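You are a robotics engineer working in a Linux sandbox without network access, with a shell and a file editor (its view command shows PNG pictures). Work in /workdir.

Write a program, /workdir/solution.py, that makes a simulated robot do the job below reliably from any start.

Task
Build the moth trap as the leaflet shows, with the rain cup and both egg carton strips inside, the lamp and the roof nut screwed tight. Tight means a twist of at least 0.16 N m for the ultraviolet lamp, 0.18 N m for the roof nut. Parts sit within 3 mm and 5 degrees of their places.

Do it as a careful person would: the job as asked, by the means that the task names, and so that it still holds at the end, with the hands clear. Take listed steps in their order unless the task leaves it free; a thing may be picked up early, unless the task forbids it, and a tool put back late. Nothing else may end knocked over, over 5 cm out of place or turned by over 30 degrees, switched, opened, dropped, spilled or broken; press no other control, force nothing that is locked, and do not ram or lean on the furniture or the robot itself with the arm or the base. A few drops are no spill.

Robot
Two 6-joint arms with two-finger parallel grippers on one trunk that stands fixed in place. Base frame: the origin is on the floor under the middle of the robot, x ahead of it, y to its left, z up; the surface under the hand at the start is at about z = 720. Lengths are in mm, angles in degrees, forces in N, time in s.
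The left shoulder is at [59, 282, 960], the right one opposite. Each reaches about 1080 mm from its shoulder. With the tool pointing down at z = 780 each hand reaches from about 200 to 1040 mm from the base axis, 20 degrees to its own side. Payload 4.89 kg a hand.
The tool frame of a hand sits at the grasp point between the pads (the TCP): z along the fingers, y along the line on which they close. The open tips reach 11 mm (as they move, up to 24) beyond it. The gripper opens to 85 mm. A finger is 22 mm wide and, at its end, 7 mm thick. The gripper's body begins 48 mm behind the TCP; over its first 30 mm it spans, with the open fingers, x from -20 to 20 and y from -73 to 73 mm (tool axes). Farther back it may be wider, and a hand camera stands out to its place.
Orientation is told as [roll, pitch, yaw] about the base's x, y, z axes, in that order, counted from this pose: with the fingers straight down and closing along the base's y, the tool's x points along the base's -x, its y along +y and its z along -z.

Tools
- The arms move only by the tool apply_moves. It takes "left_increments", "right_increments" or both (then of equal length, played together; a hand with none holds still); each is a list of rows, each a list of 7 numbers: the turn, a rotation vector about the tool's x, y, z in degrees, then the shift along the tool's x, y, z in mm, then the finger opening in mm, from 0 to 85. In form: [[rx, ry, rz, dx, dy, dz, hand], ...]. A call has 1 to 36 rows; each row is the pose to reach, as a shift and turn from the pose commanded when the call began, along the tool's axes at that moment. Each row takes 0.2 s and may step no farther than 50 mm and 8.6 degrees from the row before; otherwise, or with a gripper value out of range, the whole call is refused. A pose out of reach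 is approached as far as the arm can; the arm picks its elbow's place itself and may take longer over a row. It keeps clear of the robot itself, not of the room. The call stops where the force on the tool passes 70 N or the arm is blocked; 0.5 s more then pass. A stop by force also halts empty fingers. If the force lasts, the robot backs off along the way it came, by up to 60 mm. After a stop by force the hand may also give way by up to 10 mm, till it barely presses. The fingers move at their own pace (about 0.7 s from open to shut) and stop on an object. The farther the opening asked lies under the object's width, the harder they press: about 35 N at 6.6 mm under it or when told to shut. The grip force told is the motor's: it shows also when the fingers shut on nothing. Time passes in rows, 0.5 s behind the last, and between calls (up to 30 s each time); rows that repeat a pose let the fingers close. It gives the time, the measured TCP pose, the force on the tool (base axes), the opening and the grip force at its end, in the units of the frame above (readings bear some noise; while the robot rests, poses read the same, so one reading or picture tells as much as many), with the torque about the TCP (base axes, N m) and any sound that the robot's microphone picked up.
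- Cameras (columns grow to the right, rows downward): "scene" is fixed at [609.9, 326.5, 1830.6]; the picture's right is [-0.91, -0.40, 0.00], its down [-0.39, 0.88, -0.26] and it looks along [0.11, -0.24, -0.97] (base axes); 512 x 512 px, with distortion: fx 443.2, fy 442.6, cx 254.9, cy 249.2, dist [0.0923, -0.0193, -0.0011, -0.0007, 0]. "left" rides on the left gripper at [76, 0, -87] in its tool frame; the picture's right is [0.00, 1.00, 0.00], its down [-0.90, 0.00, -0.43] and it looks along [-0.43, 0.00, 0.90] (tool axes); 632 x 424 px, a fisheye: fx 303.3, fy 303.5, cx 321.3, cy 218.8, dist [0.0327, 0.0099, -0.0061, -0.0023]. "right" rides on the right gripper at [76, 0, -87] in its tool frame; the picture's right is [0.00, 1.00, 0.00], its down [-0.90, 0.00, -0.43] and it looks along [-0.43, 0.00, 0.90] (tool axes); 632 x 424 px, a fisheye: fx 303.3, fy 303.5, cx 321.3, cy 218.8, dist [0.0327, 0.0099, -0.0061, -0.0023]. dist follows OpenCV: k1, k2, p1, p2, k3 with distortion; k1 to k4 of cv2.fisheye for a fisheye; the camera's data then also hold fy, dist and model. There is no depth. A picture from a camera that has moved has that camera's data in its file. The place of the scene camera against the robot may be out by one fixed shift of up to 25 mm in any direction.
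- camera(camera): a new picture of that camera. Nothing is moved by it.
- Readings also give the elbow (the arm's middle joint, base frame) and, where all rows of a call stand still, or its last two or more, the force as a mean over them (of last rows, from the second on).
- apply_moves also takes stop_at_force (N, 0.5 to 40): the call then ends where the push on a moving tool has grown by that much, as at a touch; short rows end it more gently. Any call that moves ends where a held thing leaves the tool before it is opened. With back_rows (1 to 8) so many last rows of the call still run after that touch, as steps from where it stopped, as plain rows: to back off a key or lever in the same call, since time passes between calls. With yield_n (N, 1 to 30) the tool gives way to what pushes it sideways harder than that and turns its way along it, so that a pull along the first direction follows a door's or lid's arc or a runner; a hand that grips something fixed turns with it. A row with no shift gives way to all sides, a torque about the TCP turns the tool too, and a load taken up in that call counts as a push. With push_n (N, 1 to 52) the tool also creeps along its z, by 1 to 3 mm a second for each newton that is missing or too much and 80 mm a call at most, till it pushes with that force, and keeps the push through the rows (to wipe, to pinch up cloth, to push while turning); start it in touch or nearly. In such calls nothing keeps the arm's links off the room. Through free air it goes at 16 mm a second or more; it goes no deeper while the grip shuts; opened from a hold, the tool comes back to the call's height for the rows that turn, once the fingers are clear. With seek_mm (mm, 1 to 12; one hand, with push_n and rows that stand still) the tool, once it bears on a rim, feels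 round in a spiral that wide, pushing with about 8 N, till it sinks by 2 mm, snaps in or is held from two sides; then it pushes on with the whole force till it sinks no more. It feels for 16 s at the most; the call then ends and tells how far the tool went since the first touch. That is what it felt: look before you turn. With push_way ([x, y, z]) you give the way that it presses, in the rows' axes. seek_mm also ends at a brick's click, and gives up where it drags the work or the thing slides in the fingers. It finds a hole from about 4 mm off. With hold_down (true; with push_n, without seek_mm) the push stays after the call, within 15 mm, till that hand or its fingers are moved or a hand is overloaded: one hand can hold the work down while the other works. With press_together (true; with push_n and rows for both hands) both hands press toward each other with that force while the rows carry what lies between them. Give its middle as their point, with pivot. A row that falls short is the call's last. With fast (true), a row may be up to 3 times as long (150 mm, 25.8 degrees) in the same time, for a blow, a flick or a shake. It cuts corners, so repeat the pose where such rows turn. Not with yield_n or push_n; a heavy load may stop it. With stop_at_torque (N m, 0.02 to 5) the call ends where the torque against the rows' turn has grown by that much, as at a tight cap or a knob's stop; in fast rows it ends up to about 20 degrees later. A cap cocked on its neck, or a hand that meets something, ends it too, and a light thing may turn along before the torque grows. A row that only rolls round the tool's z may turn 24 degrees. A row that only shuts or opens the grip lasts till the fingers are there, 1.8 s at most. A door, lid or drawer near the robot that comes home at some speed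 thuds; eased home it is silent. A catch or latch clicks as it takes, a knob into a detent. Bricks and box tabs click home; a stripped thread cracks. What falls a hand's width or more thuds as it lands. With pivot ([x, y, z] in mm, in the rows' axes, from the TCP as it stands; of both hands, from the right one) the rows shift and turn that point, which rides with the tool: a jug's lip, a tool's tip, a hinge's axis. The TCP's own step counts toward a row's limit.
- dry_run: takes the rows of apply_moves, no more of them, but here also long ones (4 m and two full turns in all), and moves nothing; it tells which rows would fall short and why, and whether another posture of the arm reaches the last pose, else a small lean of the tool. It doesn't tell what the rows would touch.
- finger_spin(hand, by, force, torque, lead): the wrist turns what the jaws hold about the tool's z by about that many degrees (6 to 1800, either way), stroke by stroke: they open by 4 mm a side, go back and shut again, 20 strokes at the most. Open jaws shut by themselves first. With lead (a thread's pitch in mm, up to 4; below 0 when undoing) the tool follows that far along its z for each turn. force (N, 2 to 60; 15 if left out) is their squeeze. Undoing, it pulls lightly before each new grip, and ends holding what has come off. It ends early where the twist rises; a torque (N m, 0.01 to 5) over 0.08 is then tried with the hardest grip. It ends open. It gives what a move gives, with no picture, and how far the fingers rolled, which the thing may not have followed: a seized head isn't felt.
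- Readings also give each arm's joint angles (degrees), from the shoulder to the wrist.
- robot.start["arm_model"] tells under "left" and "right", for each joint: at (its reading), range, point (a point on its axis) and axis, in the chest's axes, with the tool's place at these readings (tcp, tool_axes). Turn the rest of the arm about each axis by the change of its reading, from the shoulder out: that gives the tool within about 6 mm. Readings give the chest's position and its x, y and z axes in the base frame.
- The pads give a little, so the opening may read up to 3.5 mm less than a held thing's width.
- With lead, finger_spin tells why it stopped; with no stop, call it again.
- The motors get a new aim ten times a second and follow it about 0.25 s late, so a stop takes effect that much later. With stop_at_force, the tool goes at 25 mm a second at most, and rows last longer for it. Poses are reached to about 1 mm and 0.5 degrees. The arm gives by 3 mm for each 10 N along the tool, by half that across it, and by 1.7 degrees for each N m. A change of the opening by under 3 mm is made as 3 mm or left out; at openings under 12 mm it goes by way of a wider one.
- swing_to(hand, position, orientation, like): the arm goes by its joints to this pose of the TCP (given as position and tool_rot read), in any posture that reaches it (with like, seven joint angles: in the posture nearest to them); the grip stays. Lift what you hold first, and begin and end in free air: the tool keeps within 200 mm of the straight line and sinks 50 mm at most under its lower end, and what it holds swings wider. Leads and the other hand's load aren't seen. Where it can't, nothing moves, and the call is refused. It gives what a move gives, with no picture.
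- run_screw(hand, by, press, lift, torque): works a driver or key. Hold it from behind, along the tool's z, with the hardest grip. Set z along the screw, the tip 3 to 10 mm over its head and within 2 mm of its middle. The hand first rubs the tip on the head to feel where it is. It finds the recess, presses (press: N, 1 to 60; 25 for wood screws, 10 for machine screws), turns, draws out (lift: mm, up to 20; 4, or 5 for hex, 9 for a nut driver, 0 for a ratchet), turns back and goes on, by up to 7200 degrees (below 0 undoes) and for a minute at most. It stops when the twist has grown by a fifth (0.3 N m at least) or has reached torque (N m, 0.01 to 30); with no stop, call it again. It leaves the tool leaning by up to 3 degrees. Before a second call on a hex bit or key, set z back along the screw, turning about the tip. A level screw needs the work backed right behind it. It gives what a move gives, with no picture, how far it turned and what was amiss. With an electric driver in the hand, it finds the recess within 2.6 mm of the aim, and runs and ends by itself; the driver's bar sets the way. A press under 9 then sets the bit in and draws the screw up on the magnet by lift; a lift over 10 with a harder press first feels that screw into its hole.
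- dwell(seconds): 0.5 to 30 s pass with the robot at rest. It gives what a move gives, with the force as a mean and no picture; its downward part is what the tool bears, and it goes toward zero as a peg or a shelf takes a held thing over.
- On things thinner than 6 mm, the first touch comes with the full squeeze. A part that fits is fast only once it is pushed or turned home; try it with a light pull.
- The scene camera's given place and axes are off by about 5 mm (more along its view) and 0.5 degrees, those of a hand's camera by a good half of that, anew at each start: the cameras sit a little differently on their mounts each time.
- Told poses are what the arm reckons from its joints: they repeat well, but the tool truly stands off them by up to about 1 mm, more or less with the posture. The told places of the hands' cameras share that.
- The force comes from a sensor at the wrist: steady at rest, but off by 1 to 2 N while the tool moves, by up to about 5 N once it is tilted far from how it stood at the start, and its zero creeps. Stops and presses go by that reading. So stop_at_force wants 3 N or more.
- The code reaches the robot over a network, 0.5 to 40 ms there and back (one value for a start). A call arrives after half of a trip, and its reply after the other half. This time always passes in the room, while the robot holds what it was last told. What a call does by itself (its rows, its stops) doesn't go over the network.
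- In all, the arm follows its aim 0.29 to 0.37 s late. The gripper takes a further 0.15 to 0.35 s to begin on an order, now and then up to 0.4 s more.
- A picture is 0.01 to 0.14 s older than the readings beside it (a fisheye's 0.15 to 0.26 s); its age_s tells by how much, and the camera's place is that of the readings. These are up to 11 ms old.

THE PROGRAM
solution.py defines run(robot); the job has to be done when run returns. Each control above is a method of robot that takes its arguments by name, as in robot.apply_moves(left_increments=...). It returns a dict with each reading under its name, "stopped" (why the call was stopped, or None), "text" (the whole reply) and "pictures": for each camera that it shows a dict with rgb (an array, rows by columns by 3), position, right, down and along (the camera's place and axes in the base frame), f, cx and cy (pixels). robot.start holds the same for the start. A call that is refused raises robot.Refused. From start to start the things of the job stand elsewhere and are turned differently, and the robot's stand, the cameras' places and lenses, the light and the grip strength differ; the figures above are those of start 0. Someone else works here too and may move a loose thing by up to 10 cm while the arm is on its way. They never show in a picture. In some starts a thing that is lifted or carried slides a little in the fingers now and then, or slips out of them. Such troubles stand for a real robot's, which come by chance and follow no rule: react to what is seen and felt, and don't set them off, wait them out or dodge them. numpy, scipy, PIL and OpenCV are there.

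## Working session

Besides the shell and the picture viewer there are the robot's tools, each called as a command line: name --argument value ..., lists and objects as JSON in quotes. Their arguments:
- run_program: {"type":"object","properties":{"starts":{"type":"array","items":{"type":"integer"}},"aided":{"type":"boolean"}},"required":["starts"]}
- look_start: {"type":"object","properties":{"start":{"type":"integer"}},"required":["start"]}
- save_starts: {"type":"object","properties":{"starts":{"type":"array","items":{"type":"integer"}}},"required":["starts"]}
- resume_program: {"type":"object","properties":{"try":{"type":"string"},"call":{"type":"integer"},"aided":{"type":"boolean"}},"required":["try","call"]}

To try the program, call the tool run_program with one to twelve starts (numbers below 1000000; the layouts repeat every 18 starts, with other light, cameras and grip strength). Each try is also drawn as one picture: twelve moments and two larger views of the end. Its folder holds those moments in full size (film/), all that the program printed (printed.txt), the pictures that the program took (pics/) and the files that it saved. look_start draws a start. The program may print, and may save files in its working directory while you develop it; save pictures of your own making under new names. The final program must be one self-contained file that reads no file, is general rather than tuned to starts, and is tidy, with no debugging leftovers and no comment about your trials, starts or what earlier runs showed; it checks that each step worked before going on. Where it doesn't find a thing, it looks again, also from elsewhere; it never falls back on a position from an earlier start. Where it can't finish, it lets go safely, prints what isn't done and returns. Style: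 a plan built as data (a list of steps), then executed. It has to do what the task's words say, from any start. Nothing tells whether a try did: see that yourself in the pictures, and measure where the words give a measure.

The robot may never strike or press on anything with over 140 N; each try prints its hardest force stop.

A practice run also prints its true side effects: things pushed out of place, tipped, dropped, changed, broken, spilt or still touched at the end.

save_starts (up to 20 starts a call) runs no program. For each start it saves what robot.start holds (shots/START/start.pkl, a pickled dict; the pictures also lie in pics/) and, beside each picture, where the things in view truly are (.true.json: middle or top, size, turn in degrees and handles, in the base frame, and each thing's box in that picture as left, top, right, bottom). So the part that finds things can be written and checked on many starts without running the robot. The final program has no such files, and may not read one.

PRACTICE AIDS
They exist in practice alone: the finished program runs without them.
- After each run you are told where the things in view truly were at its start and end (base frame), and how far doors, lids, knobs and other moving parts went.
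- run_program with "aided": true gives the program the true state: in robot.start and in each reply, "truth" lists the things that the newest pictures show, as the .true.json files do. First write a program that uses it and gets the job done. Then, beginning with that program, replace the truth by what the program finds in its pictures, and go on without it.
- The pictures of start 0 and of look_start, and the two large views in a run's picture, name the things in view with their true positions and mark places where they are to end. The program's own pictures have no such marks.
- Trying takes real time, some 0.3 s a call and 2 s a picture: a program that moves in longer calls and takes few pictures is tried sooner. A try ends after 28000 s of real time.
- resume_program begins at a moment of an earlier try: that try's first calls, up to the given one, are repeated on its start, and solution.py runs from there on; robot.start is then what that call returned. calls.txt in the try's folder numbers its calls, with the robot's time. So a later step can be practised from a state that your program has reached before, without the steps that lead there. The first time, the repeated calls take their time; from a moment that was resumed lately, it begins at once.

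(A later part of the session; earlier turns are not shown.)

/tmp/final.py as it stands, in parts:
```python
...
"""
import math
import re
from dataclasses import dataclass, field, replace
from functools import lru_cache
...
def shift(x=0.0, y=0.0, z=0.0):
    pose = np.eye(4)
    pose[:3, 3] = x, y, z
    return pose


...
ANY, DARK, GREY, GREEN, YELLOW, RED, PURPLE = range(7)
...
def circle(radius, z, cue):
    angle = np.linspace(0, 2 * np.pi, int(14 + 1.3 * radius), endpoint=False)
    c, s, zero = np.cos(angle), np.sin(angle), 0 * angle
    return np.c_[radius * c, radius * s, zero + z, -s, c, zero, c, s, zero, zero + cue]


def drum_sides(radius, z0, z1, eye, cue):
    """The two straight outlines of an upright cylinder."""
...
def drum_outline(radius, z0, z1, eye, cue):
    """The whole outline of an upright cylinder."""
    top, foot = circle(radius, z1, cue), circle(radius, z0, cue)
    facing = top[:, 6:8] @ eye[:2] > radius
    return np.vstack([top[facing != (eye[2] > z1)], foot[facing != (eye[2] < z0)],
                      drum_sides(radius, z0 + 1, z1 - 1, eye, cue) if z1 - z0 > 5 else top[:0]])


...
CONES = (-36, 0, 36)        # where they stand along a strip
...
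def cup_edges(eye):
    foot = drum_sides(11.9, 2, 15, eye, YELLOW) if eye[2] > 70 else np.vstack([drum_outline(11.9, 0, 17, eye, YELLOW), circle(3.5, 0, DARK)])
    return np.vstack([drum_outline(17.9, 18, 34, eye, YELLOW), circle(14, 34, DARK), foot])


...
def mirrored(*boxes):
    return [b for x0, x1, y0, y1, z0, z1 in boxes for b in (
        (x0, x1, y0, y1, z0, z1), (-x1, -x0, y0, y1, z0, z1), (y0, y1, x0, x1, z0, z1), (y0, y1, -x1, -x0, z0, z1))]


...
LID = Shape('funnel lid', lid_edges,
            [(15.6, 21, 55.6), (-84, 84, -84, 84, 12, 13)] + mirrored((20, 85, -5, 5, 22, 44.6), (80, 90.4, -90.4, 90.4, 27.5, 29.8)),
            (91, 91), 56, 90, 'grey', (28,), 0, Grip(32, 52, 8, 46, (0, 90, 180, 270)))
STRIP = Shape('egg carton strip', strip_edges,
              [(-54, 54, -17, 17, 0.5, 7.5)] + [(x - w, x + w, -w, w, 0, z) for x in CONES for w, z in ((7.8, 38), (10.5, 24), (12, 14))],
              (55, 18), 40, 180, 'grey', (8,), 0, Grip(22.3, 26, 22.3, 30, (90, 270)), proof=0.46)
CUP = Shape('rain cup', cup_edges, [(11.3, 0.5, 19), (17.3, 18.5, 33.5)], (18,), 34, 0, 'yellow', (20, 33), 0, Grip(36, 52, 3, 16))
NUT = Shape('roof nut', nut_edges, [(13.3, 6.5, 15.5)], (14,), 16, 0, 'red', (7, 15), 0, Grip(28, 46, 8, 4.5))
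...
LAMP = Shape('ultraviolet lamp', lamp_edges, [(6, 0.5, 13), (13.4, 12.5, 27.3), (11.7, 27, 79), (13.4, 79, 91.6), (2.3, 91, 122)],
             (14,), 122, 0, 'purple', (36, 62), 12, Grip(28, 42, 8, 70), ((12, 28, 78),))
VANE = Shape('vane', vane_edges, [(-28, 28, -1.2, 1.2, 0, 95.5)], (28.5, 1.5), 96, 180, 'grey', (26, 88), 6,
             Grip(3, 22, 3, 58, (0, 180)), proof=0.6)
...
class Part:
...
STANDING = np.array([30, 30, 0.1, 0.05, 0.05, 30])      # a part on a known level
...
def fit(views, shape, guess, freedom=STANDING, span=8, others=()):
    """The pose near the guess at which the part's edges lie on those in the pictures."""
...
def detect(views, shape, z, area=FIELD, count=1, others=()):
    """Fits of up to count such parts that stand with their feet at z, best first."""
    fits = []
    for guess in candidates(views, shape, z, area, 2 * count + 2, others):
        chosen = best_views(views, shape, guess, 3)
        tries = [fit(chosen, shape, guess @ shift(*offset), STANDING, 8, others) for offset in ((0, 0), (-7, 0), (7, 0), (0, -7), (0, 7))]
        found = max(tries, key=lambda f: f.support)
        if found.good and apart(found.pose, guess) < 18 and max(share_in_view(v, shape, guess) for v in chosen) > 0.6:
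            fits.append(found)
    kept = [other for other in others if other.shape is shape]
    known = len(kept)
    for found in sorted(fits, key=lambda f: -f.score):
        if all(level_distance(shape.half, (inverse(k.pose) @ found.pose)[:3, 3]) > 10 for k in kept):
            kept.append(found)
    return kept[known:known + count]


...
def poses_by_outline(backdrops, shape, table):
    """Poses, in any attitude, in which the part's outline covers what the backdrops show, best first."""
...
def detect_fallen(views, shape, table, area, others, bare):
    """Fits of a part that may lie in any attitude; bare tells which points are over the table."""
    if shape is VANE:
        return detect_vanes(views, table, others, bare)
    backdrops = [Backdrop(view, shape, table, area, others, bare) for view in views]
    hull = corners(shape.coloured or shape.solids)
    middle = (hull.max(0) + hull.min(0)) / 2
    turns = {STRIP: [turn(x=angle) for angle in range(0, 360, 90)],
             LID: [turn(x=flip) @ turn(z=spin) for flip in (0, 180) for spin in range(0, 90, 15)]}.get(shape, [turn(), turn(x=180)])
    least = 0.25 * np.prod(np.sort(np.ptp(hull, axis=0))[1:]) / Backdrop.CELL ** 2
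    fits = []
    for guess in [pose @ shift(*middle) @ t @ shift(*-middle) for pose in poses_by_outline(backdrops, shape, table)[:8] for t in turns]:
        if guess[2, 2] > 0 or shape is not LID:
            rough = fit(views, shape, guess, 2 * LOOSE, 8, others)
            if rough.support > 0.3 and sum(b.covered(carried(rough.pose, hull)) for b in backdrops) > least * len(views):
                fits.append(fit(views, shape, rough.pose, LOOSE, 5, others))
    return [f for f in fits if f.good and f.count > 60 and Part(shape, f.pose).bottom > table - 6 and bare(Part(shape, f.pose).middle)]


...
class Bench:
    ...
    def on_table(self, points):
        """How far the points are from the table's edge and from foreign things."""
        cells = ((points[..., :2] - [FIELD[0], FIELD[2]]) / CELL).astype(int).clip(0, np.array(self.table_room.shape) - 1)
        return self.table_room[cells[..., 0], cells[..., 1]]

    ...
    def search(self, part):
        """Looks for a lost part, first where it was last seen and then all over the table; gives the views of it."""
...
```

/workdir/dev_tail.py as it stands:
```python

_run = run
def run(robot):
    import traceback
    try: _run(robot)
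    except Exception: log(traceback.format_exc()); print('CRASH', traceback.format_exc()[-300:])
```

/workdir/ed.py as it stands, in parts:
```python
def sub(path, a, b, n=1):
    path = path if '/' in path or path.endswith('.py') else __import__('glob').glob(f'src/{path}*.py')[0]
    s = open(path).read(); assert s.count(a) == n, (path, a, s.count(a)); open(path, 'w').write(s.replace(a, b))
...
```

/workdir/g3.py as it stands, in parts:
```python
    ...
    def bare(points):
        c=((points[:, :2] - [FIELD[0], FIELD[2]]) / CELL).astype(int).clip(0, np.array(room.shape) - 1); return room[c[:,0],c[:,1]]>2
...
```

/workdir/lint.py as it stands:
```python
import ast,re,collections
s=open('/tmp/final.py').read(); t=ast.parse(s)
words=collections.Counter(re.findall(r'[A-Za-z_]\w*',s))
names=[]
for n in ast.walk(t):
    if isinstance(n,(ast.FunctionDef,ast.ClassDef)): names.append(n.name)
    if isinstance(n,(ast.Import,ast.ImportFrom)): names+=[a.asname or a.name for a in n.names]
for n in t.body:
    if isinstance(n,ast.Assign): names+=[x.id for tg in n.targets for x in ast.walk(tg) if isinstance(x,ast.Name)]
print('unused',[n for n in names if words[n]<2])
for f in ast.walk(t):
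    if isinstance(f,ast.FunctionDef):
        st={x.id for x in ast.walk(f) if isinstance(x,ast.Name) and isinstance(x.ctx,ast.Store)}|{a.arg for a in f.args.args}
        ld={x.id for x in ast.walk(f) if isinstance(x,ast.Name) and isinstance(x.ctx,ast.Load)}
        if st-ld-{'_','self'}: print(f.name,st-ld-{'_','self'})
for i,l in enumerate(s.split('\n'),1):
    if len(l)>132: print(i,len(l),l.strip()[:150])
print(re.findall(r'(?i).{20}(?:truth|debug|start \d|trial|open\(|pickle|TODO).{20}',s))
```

```bash
cd /workdir && cat src/p5*.py
```

```text
# ---------------------------------------------------------------- picking up and putting down

HIGH_LOOK, LOW_LOOK = 110, 32       # how far over the grip the hand stops to look
SPIRAL = [0.65 * k ** 0.5 * np.array([math.cos(2.4 * k), math.sin(2.4 * k)]) for k in range(16)]


def grips(grip, leans):
    """Tool poses, in the part's frame, at which the fingers can shut on it."""
    def height(lean):           # of the pads' middle, with their lowest corner as high as the tips should be
        return grip.tips + 11 * (abs(math.sin(math.radians(lean))) + abs(math.cos(math.radians(lean))))
    return [turn(z=yaw) @ tool_pose(0, offset, height(lean), 0, lean) @ shift(z=11 - tip_reach(grip.width))
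            for lean in leans for yaw in grip.yaws for offset in grip.offsets]


def likenesses(shape, pose):
    """The poses in which the part would look the same."""
    return [pose @ turn(z=yaw) for yaw in np.arange(0, 360, shape.period or 30)]


def effort(bench, hand, part, tool, headroom, opening=None):
    """How awkward it is to bring the hand down to this pose; infinite where it cannot be done.
    Until the part is gripped, some room is kept in reserve."""
    reserve = 0 if hand.load is part else 3
    if -tool[2, 2] < math.cos(math.radians(MOST_LEAN + 3 - reserve)) or not hand.reaches(shift(z=headroom) @ tool, reserve):
        return math.inf
    points = gripper_points(part.grip.opening if opening is None else opening)
    if carried(tool, points[points[:, 2] < -15])[:, 2].min() < bench.table + 5 + reserve:
        return math.inf
    points = np.vstack([carried(tool, points)] + [hand.underside(tool)] * (tilt_of(tool) > 20))
    room = room_around(points, bench.besides(part))
    if room < 1 + reserve * (not part.fallen):
        return math.inf
    return 0.04 * abs(hand.posture(tool)[1]) + 0.5 * tilt_of(tool) + 0.01 * tilt_of(tool) ** 2 + 2 * max(0, 16 - room)


@dataclass
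class Goal:
    """Where a part may be put."""
    poses: list
    headroom: float = 45        # from how far over them the part comes down


def best_pose(bench, hand, part, grasp, goal):
    """The least effort with which the part, so held, can be put at the goal, and its pose then."""
    efforts = [effort(bench, hand, part, pose @ inverse(grasp), goal.headroom) for pose in goal.poses]
    return min(efforts), goal.poses[int(np.argmin(efforts))]


def choose_grip(bench, part, options, goal, hands=None):
    """The hand and the grip that suit best both for taking the part and for putting it at the goal."""
    ways = sorted(((effort(bench, hand, part, part.pose @ grip, HIGH_LOOK), index, hand, grip)
                   for hand in hands or bench.hands for index, grip in enumerate(options)), key=lambda way: way[:2])
    least, best = math.inf, None
    for taking, _, hand, grip in ways:
        if taking < least:
            total = taking + best_pose(bench, hand, part, inverse(grip), goal)[0]
            if total < least:
                least, best = total, (hand, grip)
    return best


def approach(bench, hand, part, grip):
    """Brings the open hand down round the part, measuring it on the way; tells whether it kept its place."""
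    hand.opening = 85
    high = bench.look_down_on(hand, part, shift(z=HIGH_LOOK) @ part.pose @ grip, 70 * (part.shape is VANE))
    if bench.follow(high, part) > 15:
        return False
    hand.opening = max(part.grip.opening, 50)
    bench.travel(hand, shift(z=LOW_LOOK + 16 * (part.shape is TUB)) @ part.pose @ grip)
    if not bench.refine([high, bench.look(hand)], part):
        return False
    hand.opening = part.grip.opening
    hand.go(shift(z=LOW_LOOK) @ part.pose @ grip)
    hand.move(part.pose @ grip, 3, stop_at_force=6)
    if np.linalg.norm((hand.pose - part.pose @ grip)[:3, 3]) > 3:
        raise Trouble(f'the fingers do not get round the {part.shape.name}')
    return True


def shut_on(bench, hand, part, grip):
    """Shuts the fingers on the part, which they centre and square, and notes how it sits."""
    hold = part.grip
    hand.set_opening(max(0, hold.width - hold.squeeze))
    if abs(hand.gap - hold.width) > min(3.7, 0.6 * hold.width):
        raise Lost(part, 'is not between the fingers')
    view = hand.look()
    squared = standing(view.tool @ inverse(grip), part.pose[2, 3])
    along = upright(0, 0, 0, yaw_of(view.tool))[:3, 0]
    part.pose = shift(*along * (along @ (part.pose - squared)[:3, 3])) @ squared
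    seen = fit([view], part.shape, part.pose, SLID, 3.5, bench.besides(part)).pose
    part.origin = part.pose
    hand.note_load(part, view.tool, seen)


def let_go(hand, part):
    hand.load = None
    hand.set_opening(part.grip.opening)
    if part.grip is VANE.grip:
        hand.set_opening(6)         # the pads stand it upright if it leans in its slot
    hand.go(shift(z=LOW_LOOK + 10) @ hand.pose, 8)


def take(bench, part, options, goal, hands=None):
    """Shuts a hand on the part and gives that hand; None if no grip suits."""
    for _ in range(4):
        choice = choose_grip(bench, part, options, goal, hands)
        if not choice:
            return None
        hand, grip = choice
        if approach(bench, hand, part, grip):
            shut_on(bench, hand, part, grip)
            return hand
    raise Trouble(f'the {part.shape.name} does not keep still')


def lift(hand, height):
    hand.go(shift(z=height) @ hand.pose, 5, stop_at_force=40)


def hold_at(hand, pose, step=20.0):
    """Brings the load to this pose."""
    hand.go(pose @ inverse(hand.grasp), step)


def free_spots(bench, part, patch, keep_clear=(), roomy=32):
    """Clear spots of the table for a patch of points, near the part and within easy reach; best first."""
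    spots = lattice((580, 940), (-560, 620), (bench.table, bench.table), spacing=15)
    points = spots[:, None] + patch
    others = bench.besides(part) + list(keep_clear)
    gaps = [level_distance(other.shape.half, carried(inverse(other.pose), points)).min(1) for other in others]
    room = np.min([bench.on_table(points).min(1) + 10] + [gap - 0.15 * other.shape.height for gap, other in zip(gaps, others)], axis=0)
    hand = bench.holder(part) or bench.nearest_hand(part.pose)
    reach = np.linalg.norm((spots - hand.shoulder)[:, :2], axis=1)
    cost = 0.1 * np.linalg.norm(spots - part.middle, axis=1) + 2 * (reach - 850).clip(0) + 3 * (roomy - room).clip(0)
    cost += sum(10 * (150 - gap).clip(0) for gap, other in zip(gaps, others) if other.lost)     # it may now stand there
    cost[(room < 11) | (reach > 895)] = math.inf
    best = []
    while len(best) < 10 and cost.min() < math.inf:
        best.append(shift(*spots[cost.argmin()]))
        cost[np.linalg.norm(spots - best[-1][:3, 3], axis=1) < 70] = math.inf
    if not best:
        raise Trouble(f'there is no room for the {part.shape.name}')
    return best


def resting_place(bench, part, keep_clear=()):
    """Where a loose part can stand: a vane in an empty slot of the rack, any other on the table."""
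    if part.shape is VANE:
        slots = [bench.loose(RACK)[0].pose @ shift(0, y, VANE.stands) for y in RACK_SLOTS]
        vanes = [other for other in bench.besides(part) if other.shape is VANE]
        return Goal([pose for slot in slots for pose in likenesses(VANE, slot) if all(apart(slot, v.pose) > 20 for v in vanes)], 60)
    if part.fallen:
        spots = free_spots(bench, part, footprint((np.linalg.norm(part.shape.half),), np.eye(4)), roomy=50)
        return Goal([spot @ turn(z=yaw) for spot in spots for yaw in range(0, 360, 30)])
    heading, hand = turn(z=yaw_of(part.pose)), bench.holder(part)
    spots = free_spots(bench, part, footprint(part.shape.half, heading), keep_clear)
    goals = [Goal(likenesses(part.shape, spot @ heading)) for spot in spots]
    return next((goal for goal in goals if hand and best_pose(bench, hand, part, hand.grasp, goal)[0] < math.inf), goals[0])


def ring(radius, count):
    return [(radius * math.cos(a), radius * math.sin(a)) for a in np.arange(count) * 2 * np.pi / count]


def lower(hand, home, force):
    """Lowers the load until it meets this force; gives how far it then is over its home."""
    hand.move(shift(z=-7 - 0.3 * force) @ home @ inverse(hand.grasp), 1.0, stop_at_force=force)
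    return hand.load.pose[2, 3] - home[2, 3]


@dataclass
class Socket:
    """How a part goes into its place.  The heights are counted from where it ends."""
    rim: float                  # at which it would rest on the rim
    inside: float = 4           # under which it is past the rim
    force: float = 5            # that takes it there
    slack: float = 4            # how far it may slide in the fingers unseen
    feel: bool = True           # it can be set on the rim without tipping in the fingers


def feel_in(hand, socket, home):
    """Lowers the load past the rim.  If it stops too high, a touch on the rim tells whether it has slid
    in the fingers, and then it is tried round about."""
    hold_at(hand, shift(z=socket.rim + socket.slack + 2) @ home)
    if lower(hand, home, socket.force) < socket.inside:
        return
    if socket.feel:
        hand.rise(socket.rim + 3, 3)
        beside = shift(*(5 * (home if hand.load.shape is VANE else hand.pose)[:3, 1])) @ home
        hold_at(hand, shift(z=hand.load.pose[2, 3] - beside[2, 3]) @ beside)
        hand.note_slide(lower(hand, beside, 4) + (beside - home)[2, 3] - socket.rim)
        for offset in SPIRAL:
            hand.rise(max(3, socket.rim + 3 - (hand.load.pose - home)[2, 3]), 2)
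            hold_at(hand, shift(z=socket.rim + 3) @ home @ shift(*offset))
            if lower(hand, home @ shift(*offset), socket.force) < socket.inside:
                return
    raise Trouble(f'the {hand.load.shape.name} does not go into its place')


def rack_vane(bench, hand, slot):
    """Lowers the held vane, one corner first, into a slot of the rack; gives the vane's pose there."""
    rack, cant = bench.loose(RACK)[0], shift(z=2) @ turn(y=4)
    if slot[2, 2] < 0:
        slot, hand.grasp = slot @ END_FOR_END, hand.grasp @ END_FOR_END
    slot = inverse(rack.pose) @ slot
    bench.travel(hand, shift(z=45) @ rack.pose @ slot @ cant @ inverse(hand.grasp))
    view = hand.look()
    if hand.load.fallen:
        held = max((fit([view], VANE, view.tool @ hand.grasp, LOOSE / 2, span) for span in (5, 8)), key=lambda f: f.score)
        if held.support > 0.8:
            hand.grasp = inverse(view.tool) @ held.pose
    view.held = Part(VANE, view.tool @ hand.grasp)
    bench.measure_rack([view])
    feel_in(hand, Socket(RACK.height - VANE.stands, inside=7, force=6, slack=22), rack.pose @ slot @ cant)
    return rack.pose @ slot


def put_down(bench, hand, goal):
    """Puts the load at the goal, on the table or in the rack, or else where it came from; and lets it go."""
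    part = hand.load
    least, spot = best_pose(bench, hand, part, hand.grasp, goal)
    if least == math.inf:
        spot = hand.source @ hand.grasp
    if part.shape is VANE and tilt_of(spot) < 1:
        spot = part.origin = rack_vane(bench, hand, spot)
    else:
        bench.travel(hand, shift(z=20) @ spot @ inverse(hand.grasp))
        bench.look(hand)
        hand.move(shift(z=-8) @ spot @ inverse(hand.grasp), 1.0, stop_at_force=4)
    let_go(hand, part)
    part.pose, part.lost = spot, part.fallen


def set_aside(bench, part, keep_clear=()):
    """Moves a loose part to a clear spot within easy reach."""
    hand = take(bench, part, grips(part.grip, (0, -8, 8, -16, 16, -24, 24)), resting_place(bench, part, keep_clear))
    if not hand:
        raise Trouble(f'the {part.shape.name} cannot be gripped')
    lift(hand, 20)
    put_down(bench, hand, resting_place(bench, part, keep_clear))
    bench.follow(hand.look(), part)


# ---------------------------------------------------------------- picking up what has fallen

def settle(bench, part):
    """Makes the pose of a fallen part level, and sets it on the table, where it nearly is so."""
    normal, middle = part.pose[:3, 1] * np.sign(part.pose[2, 1]), part.middle
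    if part.shape is VANE and normal[2] > math.cos(math.radians(3)):
        part.pose = shift(*middle) @ turn(*np.degrees(np.cross(normal, [0, 0, 1]))) @ shift(*-middle) @ part.pose
    if part.bottom < bench.table + 3:
        part.pose = shift(z=bench.table - part.bottom) @ part.pose


def upwards(part, tool, height):
    """A step of the tool that gains this height.  At a strip it first keeps off the foot, where the cones are wider."""
    axis = part.pose[:3, 2] * (part.grip is BY_ANY_CONE)
    level, slant = axis * [1, 1, 0], max(0, -axis[2] - max(0, tool[:3, 2] @ axis))
    return [0, 0, height] + min(height, 30) * slant * level / max(level @ level, 0.1)


def clear_of_floor(part, grip):
    """The grip, raised until the finger tips stay over what the part lies on."""
    tool = part.pose @ grip
    floor = part.bottom + 2
    if part.shape is VANE:
        floor = max(part.bottom + 0.5, (tool @ shift(z=tip_reach(part.grip.width) - 11))[2, 3] - 5)
    lack = max(0, floor - carried(tool, finger_tips(part.grip.width))[:, 2].min())
    return inverse(part.pose) @ shift(*upwards(part, tool, lack)) @ tool


def backed_off(part, grip, height):
    """The tool on its way to a fallen part: so far back from the grip, square to the line on which the fingers close.
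    At a lying cone the fingers come down beyond its narrow end, and then slide onto it."""
    tool = part.pose @ clear_of_floor(part, grip)
    way = upwards(part, tool, height) + part.pose[:3, 2] * [13, 13, 0] * (part.grip is BY_ANY_CONE and height > 0)
    return shift(*(way - (way @ tool[:3, 1]) * tool[:3, 1])) @ tool


def worth_trying(bench, part, grip, margin):
    """Whether the hand can come down to this grip with this margin, and has not failed there before."""
    tool = part.pose @ grip
    if -tool[2, 2] < math.cos(math.radians(MOST_LEAN)) or abs(tool[2, 1]) > 0.53:
        return False
    if any(np.linalg.norm((tool - old)[:3, 2:] * [60, 1]) < 15 and abs(tool[:3, 1] @ old[:3, 1]) > 0.94 for old in part.failed):
        return False
    way = [carried(backed_off(part, grip, height), gripper_points(part.grip.opening)) for height in (0, 2, 10, 20, 30)]
    return room_around(np.vstack(way), bench.besides(part)) > margin


def grips_as_it_lies(part):
    """The grips by which a fallen part can be stood up."""
    if part.shape is STRIP and part.pose[2, 2] < -0.65:     # its foot covers the cones
        return []
    if part.shape in (LID, ROOF):       # by the round hub
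        options = grips(replace(part.grip, yaws=Grip.yaws), range(-32, 33, 8))
    else:
        options = grips(part.grip, range(-180, 180, 4 if part.shape.period else 8))
    aslant = [grip for grip in options if abs(grip[2, 2]) < 0.8]
    options += [shift(z=along) @ grip for grip in aslant for along in {VANE: (12, -22), LAMP: (-15, -30, -40, -50, -62)}.get(part.shape, ())]
    return options + [END_FOR_END @ grip for grip in options if part.shape is VANE]


def grips_anyhow(part):
    """Grips round the middle of a small part, or across a strip, whichever way it lies."""
    reach = tip_reach(part.grip.width)
    if part.shape is STRIP:
        turns = [turn(x=roll) @ tool_pose(0, 0, 0, yaw, lean)
                 for roll, lean in lattice((0, 345), (-90, 90), spacing=15) for yaw in (0, 180)]
        return [shift(x, 0, 19) @ way @ shift(z=6 + 9 * max(0, -way[2, 2]) - reach) for x in CONES for way in turns]
    return [inverse(part.pose) @ tool_pose(*part.middle, yaw, lean) @ turn(x=side) @ shift(z=8 - reach)
            for yaw, lean, side in lattice((0, 345), (-15, 30), (-30, 30), spacing=15) if part.shape in (CUP, NUT)]


def set_on_table(bench, part, spot, attitude):
    """The pose in which the part, in this attitude, touches the table with its middle over the spot."""
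    pose = spot @ attitude @ shift(z=-part.shape.height / 2)
    return shift(z=bench.table - Part(part.shape, pose).bottom) @ pose


def open_spots(bench, part):
    size = math.hypot(part.shape.height / 2, part.shape.half[0])
    spots = free_spots(bench, part, footprint((size,), np.eye(4)), roomy=70)
    return [spot @ turn(z=yaw) for spot in spots for yaw in range(0, 360, 30)]


def open_place(bench, part):
    """Poses on the open table in which the part lies as it does now."""
    return Goal([set_on_table(bench, part, spot, shift(*-part.pose[:3, 3]) @ part.pose) for spot in open_spots(bench, part)[:36]])


def lying_place(bench, part):
    """Poses on the open table in which the part lies so that it can be stood up."""
    turning = grips(replace(part.grip, yaws=(90, 270), offsets=(0,)), (-54, -36, 36, 54))

    def awkwardness(pose):
        laid = replace(part, pose=pose)
        efforts = [effort(bench, bench.nearest_hand(pose), laid, pose @ clear_of_floor(laid, grip), HIGH_LOOK) for grip in turning]
        return np.minimum(sorted(efforts)[:2], 200).sum()
    poses = [set_on_table(bench, part, spot, turn(x=tilt)) for spot in open_spots(bench, part) for tilt in (-90, 90)]
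    return Goal(sorted(poses, key=awkwardness)[:40])


def reach_fallen(hand, part, grip):
    """Feels down until the open fingers are round a fallen part."""
    stages = ((30, 5, 6), (2 if part.grip is BY_ANY_CONE else 10, 3, 5), (-3 * (part.shape is VANE), 0.7, 4))
    if not all(hand.move(backed_off(part, grip, height), step, stop_at_force=force) for height, step, force in stages):
        if hand.pose[2, 3] > backed_off(part, grip, 8)[2, 3] and hand.grip_force < 0.8:     # else it is wedged between the fingers
            raise Lost(part, 'cannot be reached')
        floor = carried(hand.pose, finger_tips(hand.gap))[:, 2].min()
        if part.shape is VANE and abs(floor - part.bottom) < 4:
            part.pose = shift(z=floor - part.bottom) @ part.pose
        hand.play([shift(z=0.4 + floor - carried(hand.pose, finger_tips(part.grip.width))[:, 2].min()) @ hand.pose] * 2)


def pick_up_fallen(bench, hand, part, grip, views):
    """Measures a fallen part once more from near by, grips it, and lifts it if it is as light as it should be."""
    hand.opening = 85
    part.failed.append(part.pose @ grip)
    bench.travel(hand, backed_off(part, grip, 70))
    found = fit(views + [hand.look()], part.shape, part.pose, LOOSE, 5, bench.besides(part))
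    if not found.good:
        raise Lost(part, 'is not where it was')
    spin = six_of(inverse(part.pose) @ found.pose)[5] * (not part.shape.period)
    part.pose = found.pose @ turn(z=-spin)
    settle(bench, part)
    hand.set_opening(part.grip.opening)
    unloaded = hand.force[2]
    reach_fallen(hand, part, grip)
    hand.set_opening(max(0, part.grip.width - part.grip.squeeze))
    if hand.grip_force < 8 and part.shape is not VANE:      # the fingers may be round a thinner bit of it
        hand.set_opening(max(0, 0.6 * part.grip.width - part.grip.squeeze))
    if hand.grip_force < 8:
        raise Lost(part, 'is not between the fingers')
    hand.note_load(part, hand.pose, part.pose)
    lift(hand, 9)
    if unloaded - hand.force[2] > 5.5:
        hand.go(hand.source, 2)
        let_go(hand, part)
        raise Lost(part, 'is caught on something')
    part.failed.pop()
    lift(hand, 21)


def choose_drag(bench, part):
    """The way out into the open for a part that is hemmed in, and a hand and a pose to draw it along there."""
    def room(way):
        spots = np.linspace(way / 6, way, 6) + [*part.middle[:2], bench.table]
        return sum(min(room_around(spot[None], bench.besides(part)), bench.on_table(spot) - 40, 70) for spot in spots)

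    spots = [part.middle + x * part.pose[:3, 0] for x in (CONES if part.shape is STRIP else [0])]
    touches = [tool_pose(*spot, yaw, lean) @ shift(z=-tip_reach(0))
               for spot in spots for yaw, lean in lattice((0, 345), (-56, 56), spacing=14)]
    ways = sorted(np.pad(ring(90, 16), ((0, 0), (0, 1))), key=room, reverse=True)[:5]
    if part.shape is STRIP and abs(part.pose[2, 2]) < 0.6:      # drawn towards its foot, it rolls upright
        ways.insert(0, part.pose[:3, 2] * [-52, -52, 0])
    turns = len(part.failed) % len(ways)
    for way in ways[turns:] + ways[:turns]:
        choices = [(max(effort(bench, hand, part, shift(*share * way) @ tool, 60, opening=0) for share in (0, 0.5, 1)), hand, tool)
                   for hand in bench.hands for tool in touches]
        least, hand, tool = min(choices, key=lambda choice: choice[0])
        if least < math.inf:
            return way, hand, tool
    raise Lost(part, 'cannot be gripped where it lies')


def drag_out(bench, part):
    """Presses the shut fingers lightly on a part that cannot be gripped, and draws it out into the open."""
    way, hand, tool = choose_drag(bench, part)
    part.failed.append(tool)
    hand.opening = 0
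    bench.travel(hand, shift(z=20 + part.middle[2] - part.bottom) @ tool)
    for share in (0, 1 / 3, 2 / 3):
        hand.move(shift(*share * way) @ shift(z=-12) @ tool, 1.5, stop_at_force=4)
        if not hand.move(shift(*way / 3) @ shift(z=-1) @ hand.pose, 4, stop_at_force=12):
            break
        hand.rise(2)
    hand.rise(30, 8)
    part.pose = shift(*way) @ part.pose


def stand_up(bench, part, views):
    """Stands a fallen part up; where that cannot be done in one move, takes it to where it can."""
    if not part.shape.period:       # round: its x axis is put level
        part.pose = part.pose @ turn(z=math.degrees(math.atan2(-part.pose[2, 0], part.pose[2, 1])))
    settle(bench, part)
    ways = (({VANE: BY_ITS_EDGES, STRIP: BY_ANY_CONE}, grips_as_it_lies, (resting_place, lying_place, open_place)),
            ({STRIP: CROSSWISE}, grips_anyhow, (open_place,)))
    for margin, (holds, kind, places) in product((4, 1), ways):
        part.hold = holds.get(part.shape)
        options = [grip for grip in kind(part) if worth_trying(bench, part, grip, margin)]
        raised = [clear_of_floor(part, grip) for grip in options]
        for place in places if options else ():
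            goal = place(bench, part)
            goal.poses += [pose @ END_FOR_END for pose in goal.poses if part.shape is VANE]
            choice = choose_grip(bench, part, raised, goal)
            if choice:
                hand, grip = choice
                pick_up_fallen(bench, hand, part, next(plain for plain, high in zip(options, raised) if high is grip), views)
                put_down(bench, hand, goal)
                return
    drag_out(bench, part)


def retrieve(bench, part):
    """Finds a lost part, and sees to it that it stands where it can be taken."""
    if part.shape is VANE:
        bench.measure_rack(bench.look_round(*bench.loose(RACK)[0].middle[:2], 200))
    for _ in range(5):
        views = bench.search(part)
        if not part.fallen:
            return
        for tub in bench.fitted(TUB):
            if part.shape in (CUP, STRIP) and apart(tub.pose, part.pose) < 150:     # it may have been nudged
                bench.locate(views, tub, *tub.pose[:2, 3])
        part.lost = True
        stand_up(bench, part, views)
    raise Lost(part, 'does not stay upright')
```

```bash
cd /workdir && cat src/p6*.py src/p7*.py; cat ed.py mk.sh
```

```text
# ---------------------------------------------------------------- the steps of the job

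def workable(bench, pose, reach):
    """Whether a tub at this pose is near enough to the shoulders of the arms that will bring these kinds of parts."""
    def distance(hand, place):
        return math.hypot(*(place[:2, 3] - hand.shoulder[:2]))
    return all(distance(min(bench.hands, key=lambda hand: distance(hand, part.pose)), pose) <= most
               for shape, most in reach.items() for part in bench.loose(shape))


def swept(tub, goal):
    """The tub at stations along its way to the goal."""
    way, swing = (goal - tub.pose)[:3, 3], wrap(yaw_of(goal) - yaw_of(tub.pose))
    return [Part(TUB, shift(*(share * way)) @ tub.pose @ turn(z=share * swing)) for share in (0.25, 0.5, 0.75, 1)]


def building_spot(bench, tub, reach):
    """A workable spot for the tub, with the least to be cleared away; and what that is."""
    others = [part for part in bench.besides(tub) if not part.fitted]
    patches = [footprint(part.shape.half, part.pose) for part in others]
    points, firsts = np.vstack(patches), np.cumsum([0] + [len(patch) for patch in patches[:-1]])
    penalty = np.array([{RACK: 1e6, VANE: 1e6, LAMP: 1e6, LID: 300, ROOF: 140}.get(part.shape, 100) for part in others])
    least, best = 1e6, None
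    for x, y, swing in lattice((685, 880), (-235, 170), (-45, 45), spacing=15):
        goal = upright(x, y, tub.pose[2, 3], yaw_of(tub.pose) + swing)
        if not workable(bench, goal, reach) or bench.on_table(footprint(TUB.half, goal)).min() < 15:
            continue
        distances = [level_distance(TUB.half, carried(inverse(station.pose), points)) for station in swept(tub, goal)]
        room = np.minimum.reduceat(np.min(distances, axis=0), firsts)
        final_room = np.minimum.reduceat(distances[-1], firsts)
        blocked = (room < 6) | (final_room < 14)
        cost = penalty @ blocked + 0.15 * apart(goal, tub.pose) + 0.25 * abs(swing) - final_room[~blocked].min(initial=40)
        if cost < least:
            least, best = cost, (goal, [part for part, block in zip(others, blocked) if block])
    if not best:
        raise Trouble('there is no room for the tub within reach')
    return best


def draw_tub_near(bench, reach):
    """Slides the tub to where the arms can work on it, clearing its way first."""
    tub = bench.find(TUB) if not bench.fitted(TUB) else bench.fitted(TUB)[0]
    tub.fitted = True
    for _ in range(3):
        if workable(bench, shift(-3) @ tub.pose, reach):
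            return
        goal, in_the_way = building_spot(bench, tub, reach)
        for part in in_the_way:
            set_aside(bench, part, swept(tub, goal))
        hand = take(bench, tub, grips(TUB.grip, (0,)), Goal([goal]))
        if not hand:
            raise Trouble('the tub cannot be gripped')
        start = tub.pose
        goal, in_the_way = building_spot(bench, tub, reach)
        if not in_the_way:
            hand.move(goal @ inverse(hand.grasp), 5, stop_at_force=20)
        end = standing(tub.pose, start[2, 3])
        let_go(hand, tub)
        tub.pose = start
        bench.shift_part(tub, end)
    raise Trouble('the tub does not come within reach')


def find_fences(bench):
    """Looks into the tub to tell which way its fences run."""
    tub = bench.fitted(TUB)[0]
    hand = min(bench.hands, key=lambda hand: hand.posture(tool_pose(*tub.pose[:3, 3], 0))[0])
    hand.opening, views = 85, []
    for yaw in (20, -60):
        bench.travel(hand, hand.drawn_in(tool_pose(*tub.pose[:2, 3], bench.table + 150, yaw * hand.sign)))
        views.append(hand.look())
        bench.follow(views[-1], tub)
    ways = [fit(views, FENCES, tub.pose @ turn(z=yaw), STANDING * [0.01, 0.01, 1, 1, 1, 0.01], 2.5) for yaw in (0, 90)]
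    tub.pose = tub.pose @ turn(z=90 * (ways[1].support > ways[0].support))


@dataclass
class Seat:
    """A place in the trap."""
    shape: Shape                # the kind of part that goes there
    base: Shape                 # the part that takes it
    pose: np.ndarray            # in that part's frame
    socket: Socket
    headroom: float             # how far over this pose the part is clear of the trap
    reach: dict                 # what draw_tub_near must see to first
    blind: bool = False         # the part hides the base from the hand that holds it
    pitch: float = 0            # of its thread
    twist: float = 0            # in N m, to which it is tightened


def goal_of(bench, seat):
    return Goal(likenesses(seat.shape, bench.fitted(seat.base)[0].pose @ seat.pose), seat.headroom)


def measure_base(bench, hand, seat, tool):
    """Measures the base from two sides, with the hand turned as at this pose at the seat."""
    base = bench.fitted(seat.base)[0]
    tool = inverse(base.pose) @ tool
    high = bench.look_down_on(hand, base, shift(z=seat.headroom + 50 * seat.blind) @ base.pose @ tool)
    if bench.follow(high, base) > 15:
        raise Trouble(f'the {base.shape.name} has been moved')
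    bench.travel(hand, shift(z=seat.headroom) @ base.pose @ tool)
    if not seat.blind:
        hand.sink(shift(z=seat.socket.rim + seat.socket.slack + 8) @ base.pose @ tool)
    if not bench.refine([high, bench.look(hand)], base):
        raise Lost(base, 'is not where it was')


def check_trap_stays(bench, hand, tool):
    """Looks past a wide load at the side of the trap, which must be where it was measured."""
    part = (bench.fitted(LID) or bench.fitted(TUB))[0]
    found = fit([bench.look_down_on(hand, part, tool, 190)], part.shape, part.pose, NEAR, 5, bench.besides(part))
    if found.expected > 25 and found.support < 0.4:
        raise Lost(part, 'is not where it was')


def fetch(bench, seat):
    """Picks up a part for the seat; gives the hand."""
    part = bench.find(seat.shape)
    options = grips(part.grip, (0, -8, 8, -16, 16) if seat.shape in (CUP, LID, ROOF) else (0,))
    if not choose_grip(bench, part, options, goal_of(bench, seat)) and part.shape is not VANE:
        set_aside(bench, part)
    choice = choose_grip(bench, part, options, goal_of(bench, seat))
    if not choice:
        raise Trouble(f'the {part.shape.name} cannot be gripped')
    hand, grip = choice
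    if seat.blind:
        hand.opening = 85
        measure_base(bench, hand, seat, best_pose(bench, hand, part, inverse(grip), goal_of(bench, seat))[1] @ grip)
    if not take(bench, part, options, goal_of(bench, seat), [hand]):
        raise Trouble(f'the {part.shape.name} has moved out of reach')
    lift(hand, 30)
    return hand


def line_up(bench, hand, seat):
    """Holds the load over the seat; gives the pose that it is to end in."""
    base = bench.fitted(seat.base)[0]
    least, home = best_pose(bench, hand, hand.load, hand.grasp, goal_of(bench, seat))
    if least == math.inf:
        raise Trouble(f'the {hand.load.shape.name} cannot be brought to its place')
    place, tool = inverse(base.pose) @ home, home @ inverse(hand.grasp)
    if seat.blind:
        check_trap_stays(bench, hand, shift(z=seat.headroom) @ tool)
        bench.travel(hand, shift(z=seat.socket.rim + 16) @ tool)
        bench.look(hand)
    else:
        measure_base(bench, hand, seat, tool)
    return base.pose @ place


def screw_home(hand, seat):
    """Starts the thread under a light push, then spins the part until the wrist feels the twist."""
    part, start, hand.load = hand.load, hand.pose, None
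    length = 360 * seat.socket.inside / seat.pitch
    for _ in range(3):
        for _ in range(5):
            hand.play([hand.pose @ turn(z=angle) for angle in (8, 16, 24, 24)], push_n=6)
        rolled, tight = 120, False
        while rolled < length + 360 and not tight:
            text = hand.call('finger_spin', hand=hand.side, by=1080, force=20, torque=seat.twist, lead=seat.pitch)['text']
            rolled += max(90, abs(float(re.search(r'rolled: (-?[\d.]+)', text).group(1))))
            tight = 'rose' in text
        if tight and rolled > 0.4 * length:
            return
        if tight:                   # it has jammed askew
            hand.call('finger_spin', hand=hand.side, by=-rolled, force=40, lead=-seat.pitch)
        hand.set_opening(part.grip.opening)
        hand.go(start)
        hand.set_opening(part.grip.width - part.grip.squeeze)
    hand.load = part
    raise Trouble(f'the {part.shape.name} does not come tight')


def confirm(bench, hand, part):
    """Checks in pictures that the part, which was felt to go home, sits there now that the hand has let go."""
    views, hand.opening = [hand.look()], 85
    guesses = [turn(*tip) for tip in [(0, 0)] + ring(2, 4)] + [shift(*aside, 3) for aside in ring(5, 4)]
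    for height, aside, limit in ((60, 70 * (part.shape is VANE), 3), (0, 110, 6)):
        views.append(bench.look_down_on(hand, part, shift(z=height) @ hand.pose, aside))
        found = max((fit(views, part.shape, part.pose @ guess, LOOSE, 3.5, bench.besides(part)) for guess in guesses),
                    key=lambda f: f.score)
        x, y, z = Part(part.shape, found.pose).middle - part.middle
        in_place = math.hypot(x, y, max(z, 0)) < limit and tilt_of(found.pose) < limit + 1     # it cannot be under its seat
        if in_place and found.good:
            return
    if not in_place or found.support < part.shape.proof - 0.15:
        part.fitted, part.fallen = False, True
        raise Lost(part, 'does not sit in its place')


def install(bench, seat):
    """Fetches a part, fits it into its seat and checks that it sits there."""
    draw_tub_near(bench, seat.reach)
    hand = fetch(bench, seat)
    part, home = hand.load, line_up(bench, hand, seat)
    feel_in(hand, seat.socket, home)
    if seat.pitch:
        screw_home(hand, seat)
    let_go(hand, part)
    part.pose, part.fitted = home, True
    if not seat.pitch:
        confirm(bench, hand, part)


# ---------------------------------------------------------------- the plan

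ATTEMPTS = 9


def make_plan():
    """The steps of the job in the leaflet's order: what is done, the function that does it, and its arguments."""
    within = {CUP: 880, STRIP: 845}
    on_top = {LID: 860, LAMP: 850, VANE: 785, ROOF: 866, NUT: 866}
    cup = Seat(CUP, TUB, shift(z=4), Socket(16, force=8), 90, within)
    strips = [Seat(STRIP, TUB, shift(0, y, 4), Socket(5, inside=2.5), 90, within) for y in (50, -50)]
    lid = Seat(LID, TUB, shift(z=48), Socket(15, inside=2.5, force=38, feel=False), 45, on_top, blind=True)
    lamp = Seat(LAMP, LID, shift(z=44), Socket(12, inside=10.5), 45, {}, pitch=3, twist=0.24)
    vanes = [Seat(VANE, LID, turn(z=angle) @ shift(51.5, 0, 30), Socket(15, force=13, slack=22), 160, {})
             for angle in (0, 90, 180, 270)]
    roof = Seat(ROOF, LAMP, shift(z=92), Socket(30), 45, {}, blind=True)
    nut = Seat(NUT, ROOF, shift(z=20), Socket(10, inside=8.5), 30, {}, pitch=1, twist=0.26)
    return [
        ('find the parts', Bench.survey),
        ('bring the tub within reach', draw_tub_near, within),
        ('find its fences', find_fences),
        ('set the rain cup on its peg', install, cup),
        *[(f'lay egg carton strip {number} in its fence', install, seat) for number, seat in enumerate(strips, 1)],
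        ('press the funnel lid on', install, lid),
        ('screw the lamp in tight', install, lamp),
        *[(f'stand vane {number} in its slot', install, seat) for number, seat in enumerate(vanes, 1)],
        ('put the roof on', install, roof),
        ('screw the roof nut on tight', install, nut),
    ]


def empty_hand(bench, hand):
    """Takes the hand up from wherever it was stopped, and puts down what it holds."""
    if hand.grip_force > 4 and (not hand.load or hand.load.shape is TUB):
        hand.load = None
        hand.set_opening(min(85, hand.gap + 10))
    height = bench.clear_level(hand, hand.pose[None, :3, 3]) - hand.pose[2, 3]
    if height > 0:
        hand.rise(height, 10)
    if hand.load:
        put_down(bench, hand, resting_place(bench, hand.load))


def recover(bench):
    """After trouble: empties the hands and looks for what is lost."""
    for hand in bench.hands:
        empty_hand(bench, hand)
    for part in [part for part in bench.parts if part.lost]:
        retrieve(bench, part)


def withdraw(bench):
    """Takes both hands, empty, clear of the work."""
    for hand in bench.hands:
        empty_hand(bench, hand)
        hand.opening = 85
        bench.cruise(hand, tool_pose(480, 500 * hand.sign, 1050, 0))


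def unload(bench):
    """Takes what a hand holds back to where it came from, lowers it until it touches and lets it go."""
    for hand in [hand for hand in bench.hands if hand.load]:
        bench.travel(hand, shift(z=30) @ hand.source)
        hand.move(shift(z=-8) @ hand.source, 2, stop_at_force=4)
        let_go(hand, hand.load)


def carry_out(bench, step, remedy):
    """Does one step, trying again after the remedy if there is trouble; tells whether it was done."""
    words, action, *arguments = step
    for attempt in range(ATTEMPTS):
        try:
            if attempt:
                remedy(bench)
            action(bench, *arguments)
            return True
        except (Trouble, ValueError, IndexError) as trouble:
            print(f'{words}: {trouble}')
    return False


def run(robot):
    bench, plan = Bench(robot), make_plan()
    while plan and carry_out(bench, plan[0], recover):
        plan.pop(0)
    last = ('take the hands clear', withdraw)
    if not carry_out(bench, last, unload):
        plan.append(last)
    print('Not done: ' + '; '.join(step[0] for step in plan) if plan else 'The moth trap is built.')
def sub(path, a, b, n=1):
    path = path if '/' in path or path.endswith('.py') else __import__('glob').glob(f'src/{path}*.py')[0]
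    s = open(path).read(); assert s.count(a) == n, (path, a, s.count(a)); open(path, 'w').write(s.replace(a, b))
def between(path, start, end, new):
    path = path if '/' in path or path.endswith('.py') else __import__('glob').glob(f'src/{path}*.py')[0]
    s = open(path).read(); i = s.index(start); j = s.index(end, i) if end else len(s); open(path, 'w').write(s[:i] + new + s[j:])
#!/bin/bash
cd /workdir; cat src/p*.py dev_hooks.py ${1:-/dev/null} dev_tail.py > solution.py; python -m py_compile solution.py
```

```bash
cd /workdir && cp -r src src_v8b && python - <<'EOF'
from ed import *
sub('p6', """            rolled += max(90, abs(float(re.search(r'rolled: (-?[\\d.]+)', text).group(1))))
""", """            rolled += max([90] + [abs(float(angle)) for angle in re.findall(r'rolled: (-?\\d+(?:\\.\\d+)?)', text)[:1]])
""")
sub('p1', """    foot = drum_sides(11.9, 2, 15, eye, YELLOW) if eye[2] > 70 else np.vstack([drum_outline(11.9, 0, 17, eye, YELLOW), circle(3.5, 0, DARK)])
""", """    if eye[2] > 70:
        foot = drum_sides(11.9, 2, 15, eye, YELLOW)
    else:
        foot = np.vstack([drum_outline(11.9, 0, 17, eye, YELLOW), circle(3.5, 0, DARK)])
""")
sub('p1', """            [(15.6, 21, 55.6), (-84, 84, -84, 84, 12, 13)] + mirrored((20, 85, -5, 5, 22, 44.6), (80, 90.4, -90.4, 90.4, 27.5, 29.8)),
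""", """            [(15.6, 21, 55.6), (-84, 84, -84, 84, 12, 13)]
            + mirrored((20, 85, -5, 5, 22, 44.6), (80, 90.4, -90.4, 90.4, 27.5, 29.8)),
""")
sub('p1', """              [(-54, 54, -17, 17, 0.5, 7.5)] + [(x - w, x + w, -w, w, 0, z) for x in CONES for w, z in ((7.8, 38), (10.5, 24), (12, 14))],
""", """              [(-54, 54, -17, 17, 0.5, 7.5)]
              + [(x - w, x + w, -w, w, 0, z) for x in CONES for w, z in ((7.8, 38), (10.5, 24), (12, 14))],
""")
sub('p2', """        tries = [fit(chosen, shape, guess @ shift(*offset), STANDING, 8, others) for offset in ((0, 0), (-7, 0), (7, 0), (0, -7), (0, 7))]
""", """        tries = [fit(chosen, shape, guess @ shift(*offset), STANDING, 8, others)
                 for offset in ((0, 0), (-7, 0), (7, 0), (0, -7), (0, 7))]
""")
sub('p2', """    for guess in [pose @ shift(*middle) @ t @ shift(*-middle) for pose in poses_by_outline(backdrops, shape, table)[:8] for t in turns]:
        if guess[2, 2] > 0 or shape is not LID:
""", """    for pose, other_way in product(poses_by_outline(backdrops, shape, table)[:8], turns):
        guess = pose @ shift(*middle) @ other_way @ shift(*-middle)
        if guess[2, 2] > 0 or shape is not LID:
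""")
sub('p2', """    return [f for f in fits if f.good and f.count > 60 and Part(shape, f.pose).bottom > table - 6 and bare(Part(shape, f.pose).middle)]
""", """    return [found for found in fits if found.good and found.count > 60
            and Part(shape, found.pose).bottom > table - 6 and bare(Part(shape, found.pose).middle)]
""")
sub('p5', """    room = np.min([bench.on_table(points).min(1) + 10] + [gap - 0.15 * other.shape.height for gap, other in zip(gaps, others)], axis=0)
""", """    clearances = [gap - 0.15 * other.shape.height for gap, other in zip(gaps, others)]
    room = np.min([bench.on_table(points).min(1) + 10] + clearances, axis=0)
""")
sub('p5', """    options += [shift(z=along) @ grip for grip in aslant for along in {VANE: (12, -22), LAMP: (-15, -30, -40, -50, -62)}.get(part.shape, ())]
""", """    alongs = {VANE: (12, -22), LAMP: (-15, -30, -40, -50, -62)}.get(part.shape, ())
    options += [shift(z=along) @ grip for grip in aslant for along in alongs]
""")
sub('p1', """import math
import re
""", """import math
import re
""")
EOF
grep -h -o "rolled: [^ ]* [^ ]* [^ ]*" -r runs/043_*/ 2>/dev/null | sort | uniq -c | head
cat src/p*.py > /tmp/final.py; python lint.py; awk 'length>132 {print FILENAME": "FNR": "length}' /tmp/final.py; grep -n -B3 -A1 "^# -----" /tmp/final.py | head -80; python -m pyflakes /tmp/final.py 2>&1 | head; grep -n -i -E "truth|debug|trial|start [0-9]|open\(|pickle|todo" /tmp/final.py
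```

```text
      1 rolled: 17.0; strokes: 2;
      1 rolled: 19.0; strokes: 2;
      1 rolled: 200.0; strokes: 4;
      1 rolled: 203.0; strokes: 4;
      1 rolled: 204.0; strokes: 4;
      1 rolled: 230.0; strokes: 4;
      1 rolled: 28.0; strokes: 2;
      1 rolled: 29.0; strokes: 2;
      4 rolled: 900.0; strokes: 6
      4 rolled: 920.0; strokes: 6
unused []
[]
29-        part.lost = True
30-
31-
32:# ---------------------------------------------------------------- poses
33-
--
100-    return math.hypot(*(a[:2, 3] - b[:2, 3]))
101-
102-
103:# ---------------------------------------------------------------- shapes of the parts
104-
--
471-    return covered
472-
473-
474:# ---------------------------------------------------------------- seeing
475-
--
932-    return table + state[-1]
933-
934-
935:# ---------------------------------------------------------------- moving
936-
--
1082-        return View(picture, self.lens, self.pose, self.gap)
1083-
1084-
1085:# ---------------------------------------------------------------- the bench and what stands on it
1086-
--
1355-        return apart(before, part.pose)
1356-
1357-
1358:# ---------------------------------------------------------------- picking up and putting down
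1359-
--
1599-    bench.follow(hand.look(), part)
1600-
1601-
1602:# ---------------------------------------------------------------- picking up what has fallen
1603-
--
1817-    raise Lost(part, 'does not stay upright')
1818-
1819-
1820:# ---------------------------------------------------------------- the steps of the job
1821-
--
2022-        confirm(bench, hand, part)
2023-
2024-
2025:# ---------------------------------------------------------------- the plan
2026-
python3.13: No module named pyflakes
```

```bash
cd /workdir && cat src/p*.py > solution.py && python -m py_compile solution.py && cp -r src src_v9 && md5sum solution.py && wc -l solution.py
```

```text
5fa01f1e13f407665e162ce1ba3f7e3b  solution.py
2113 solution.py
```

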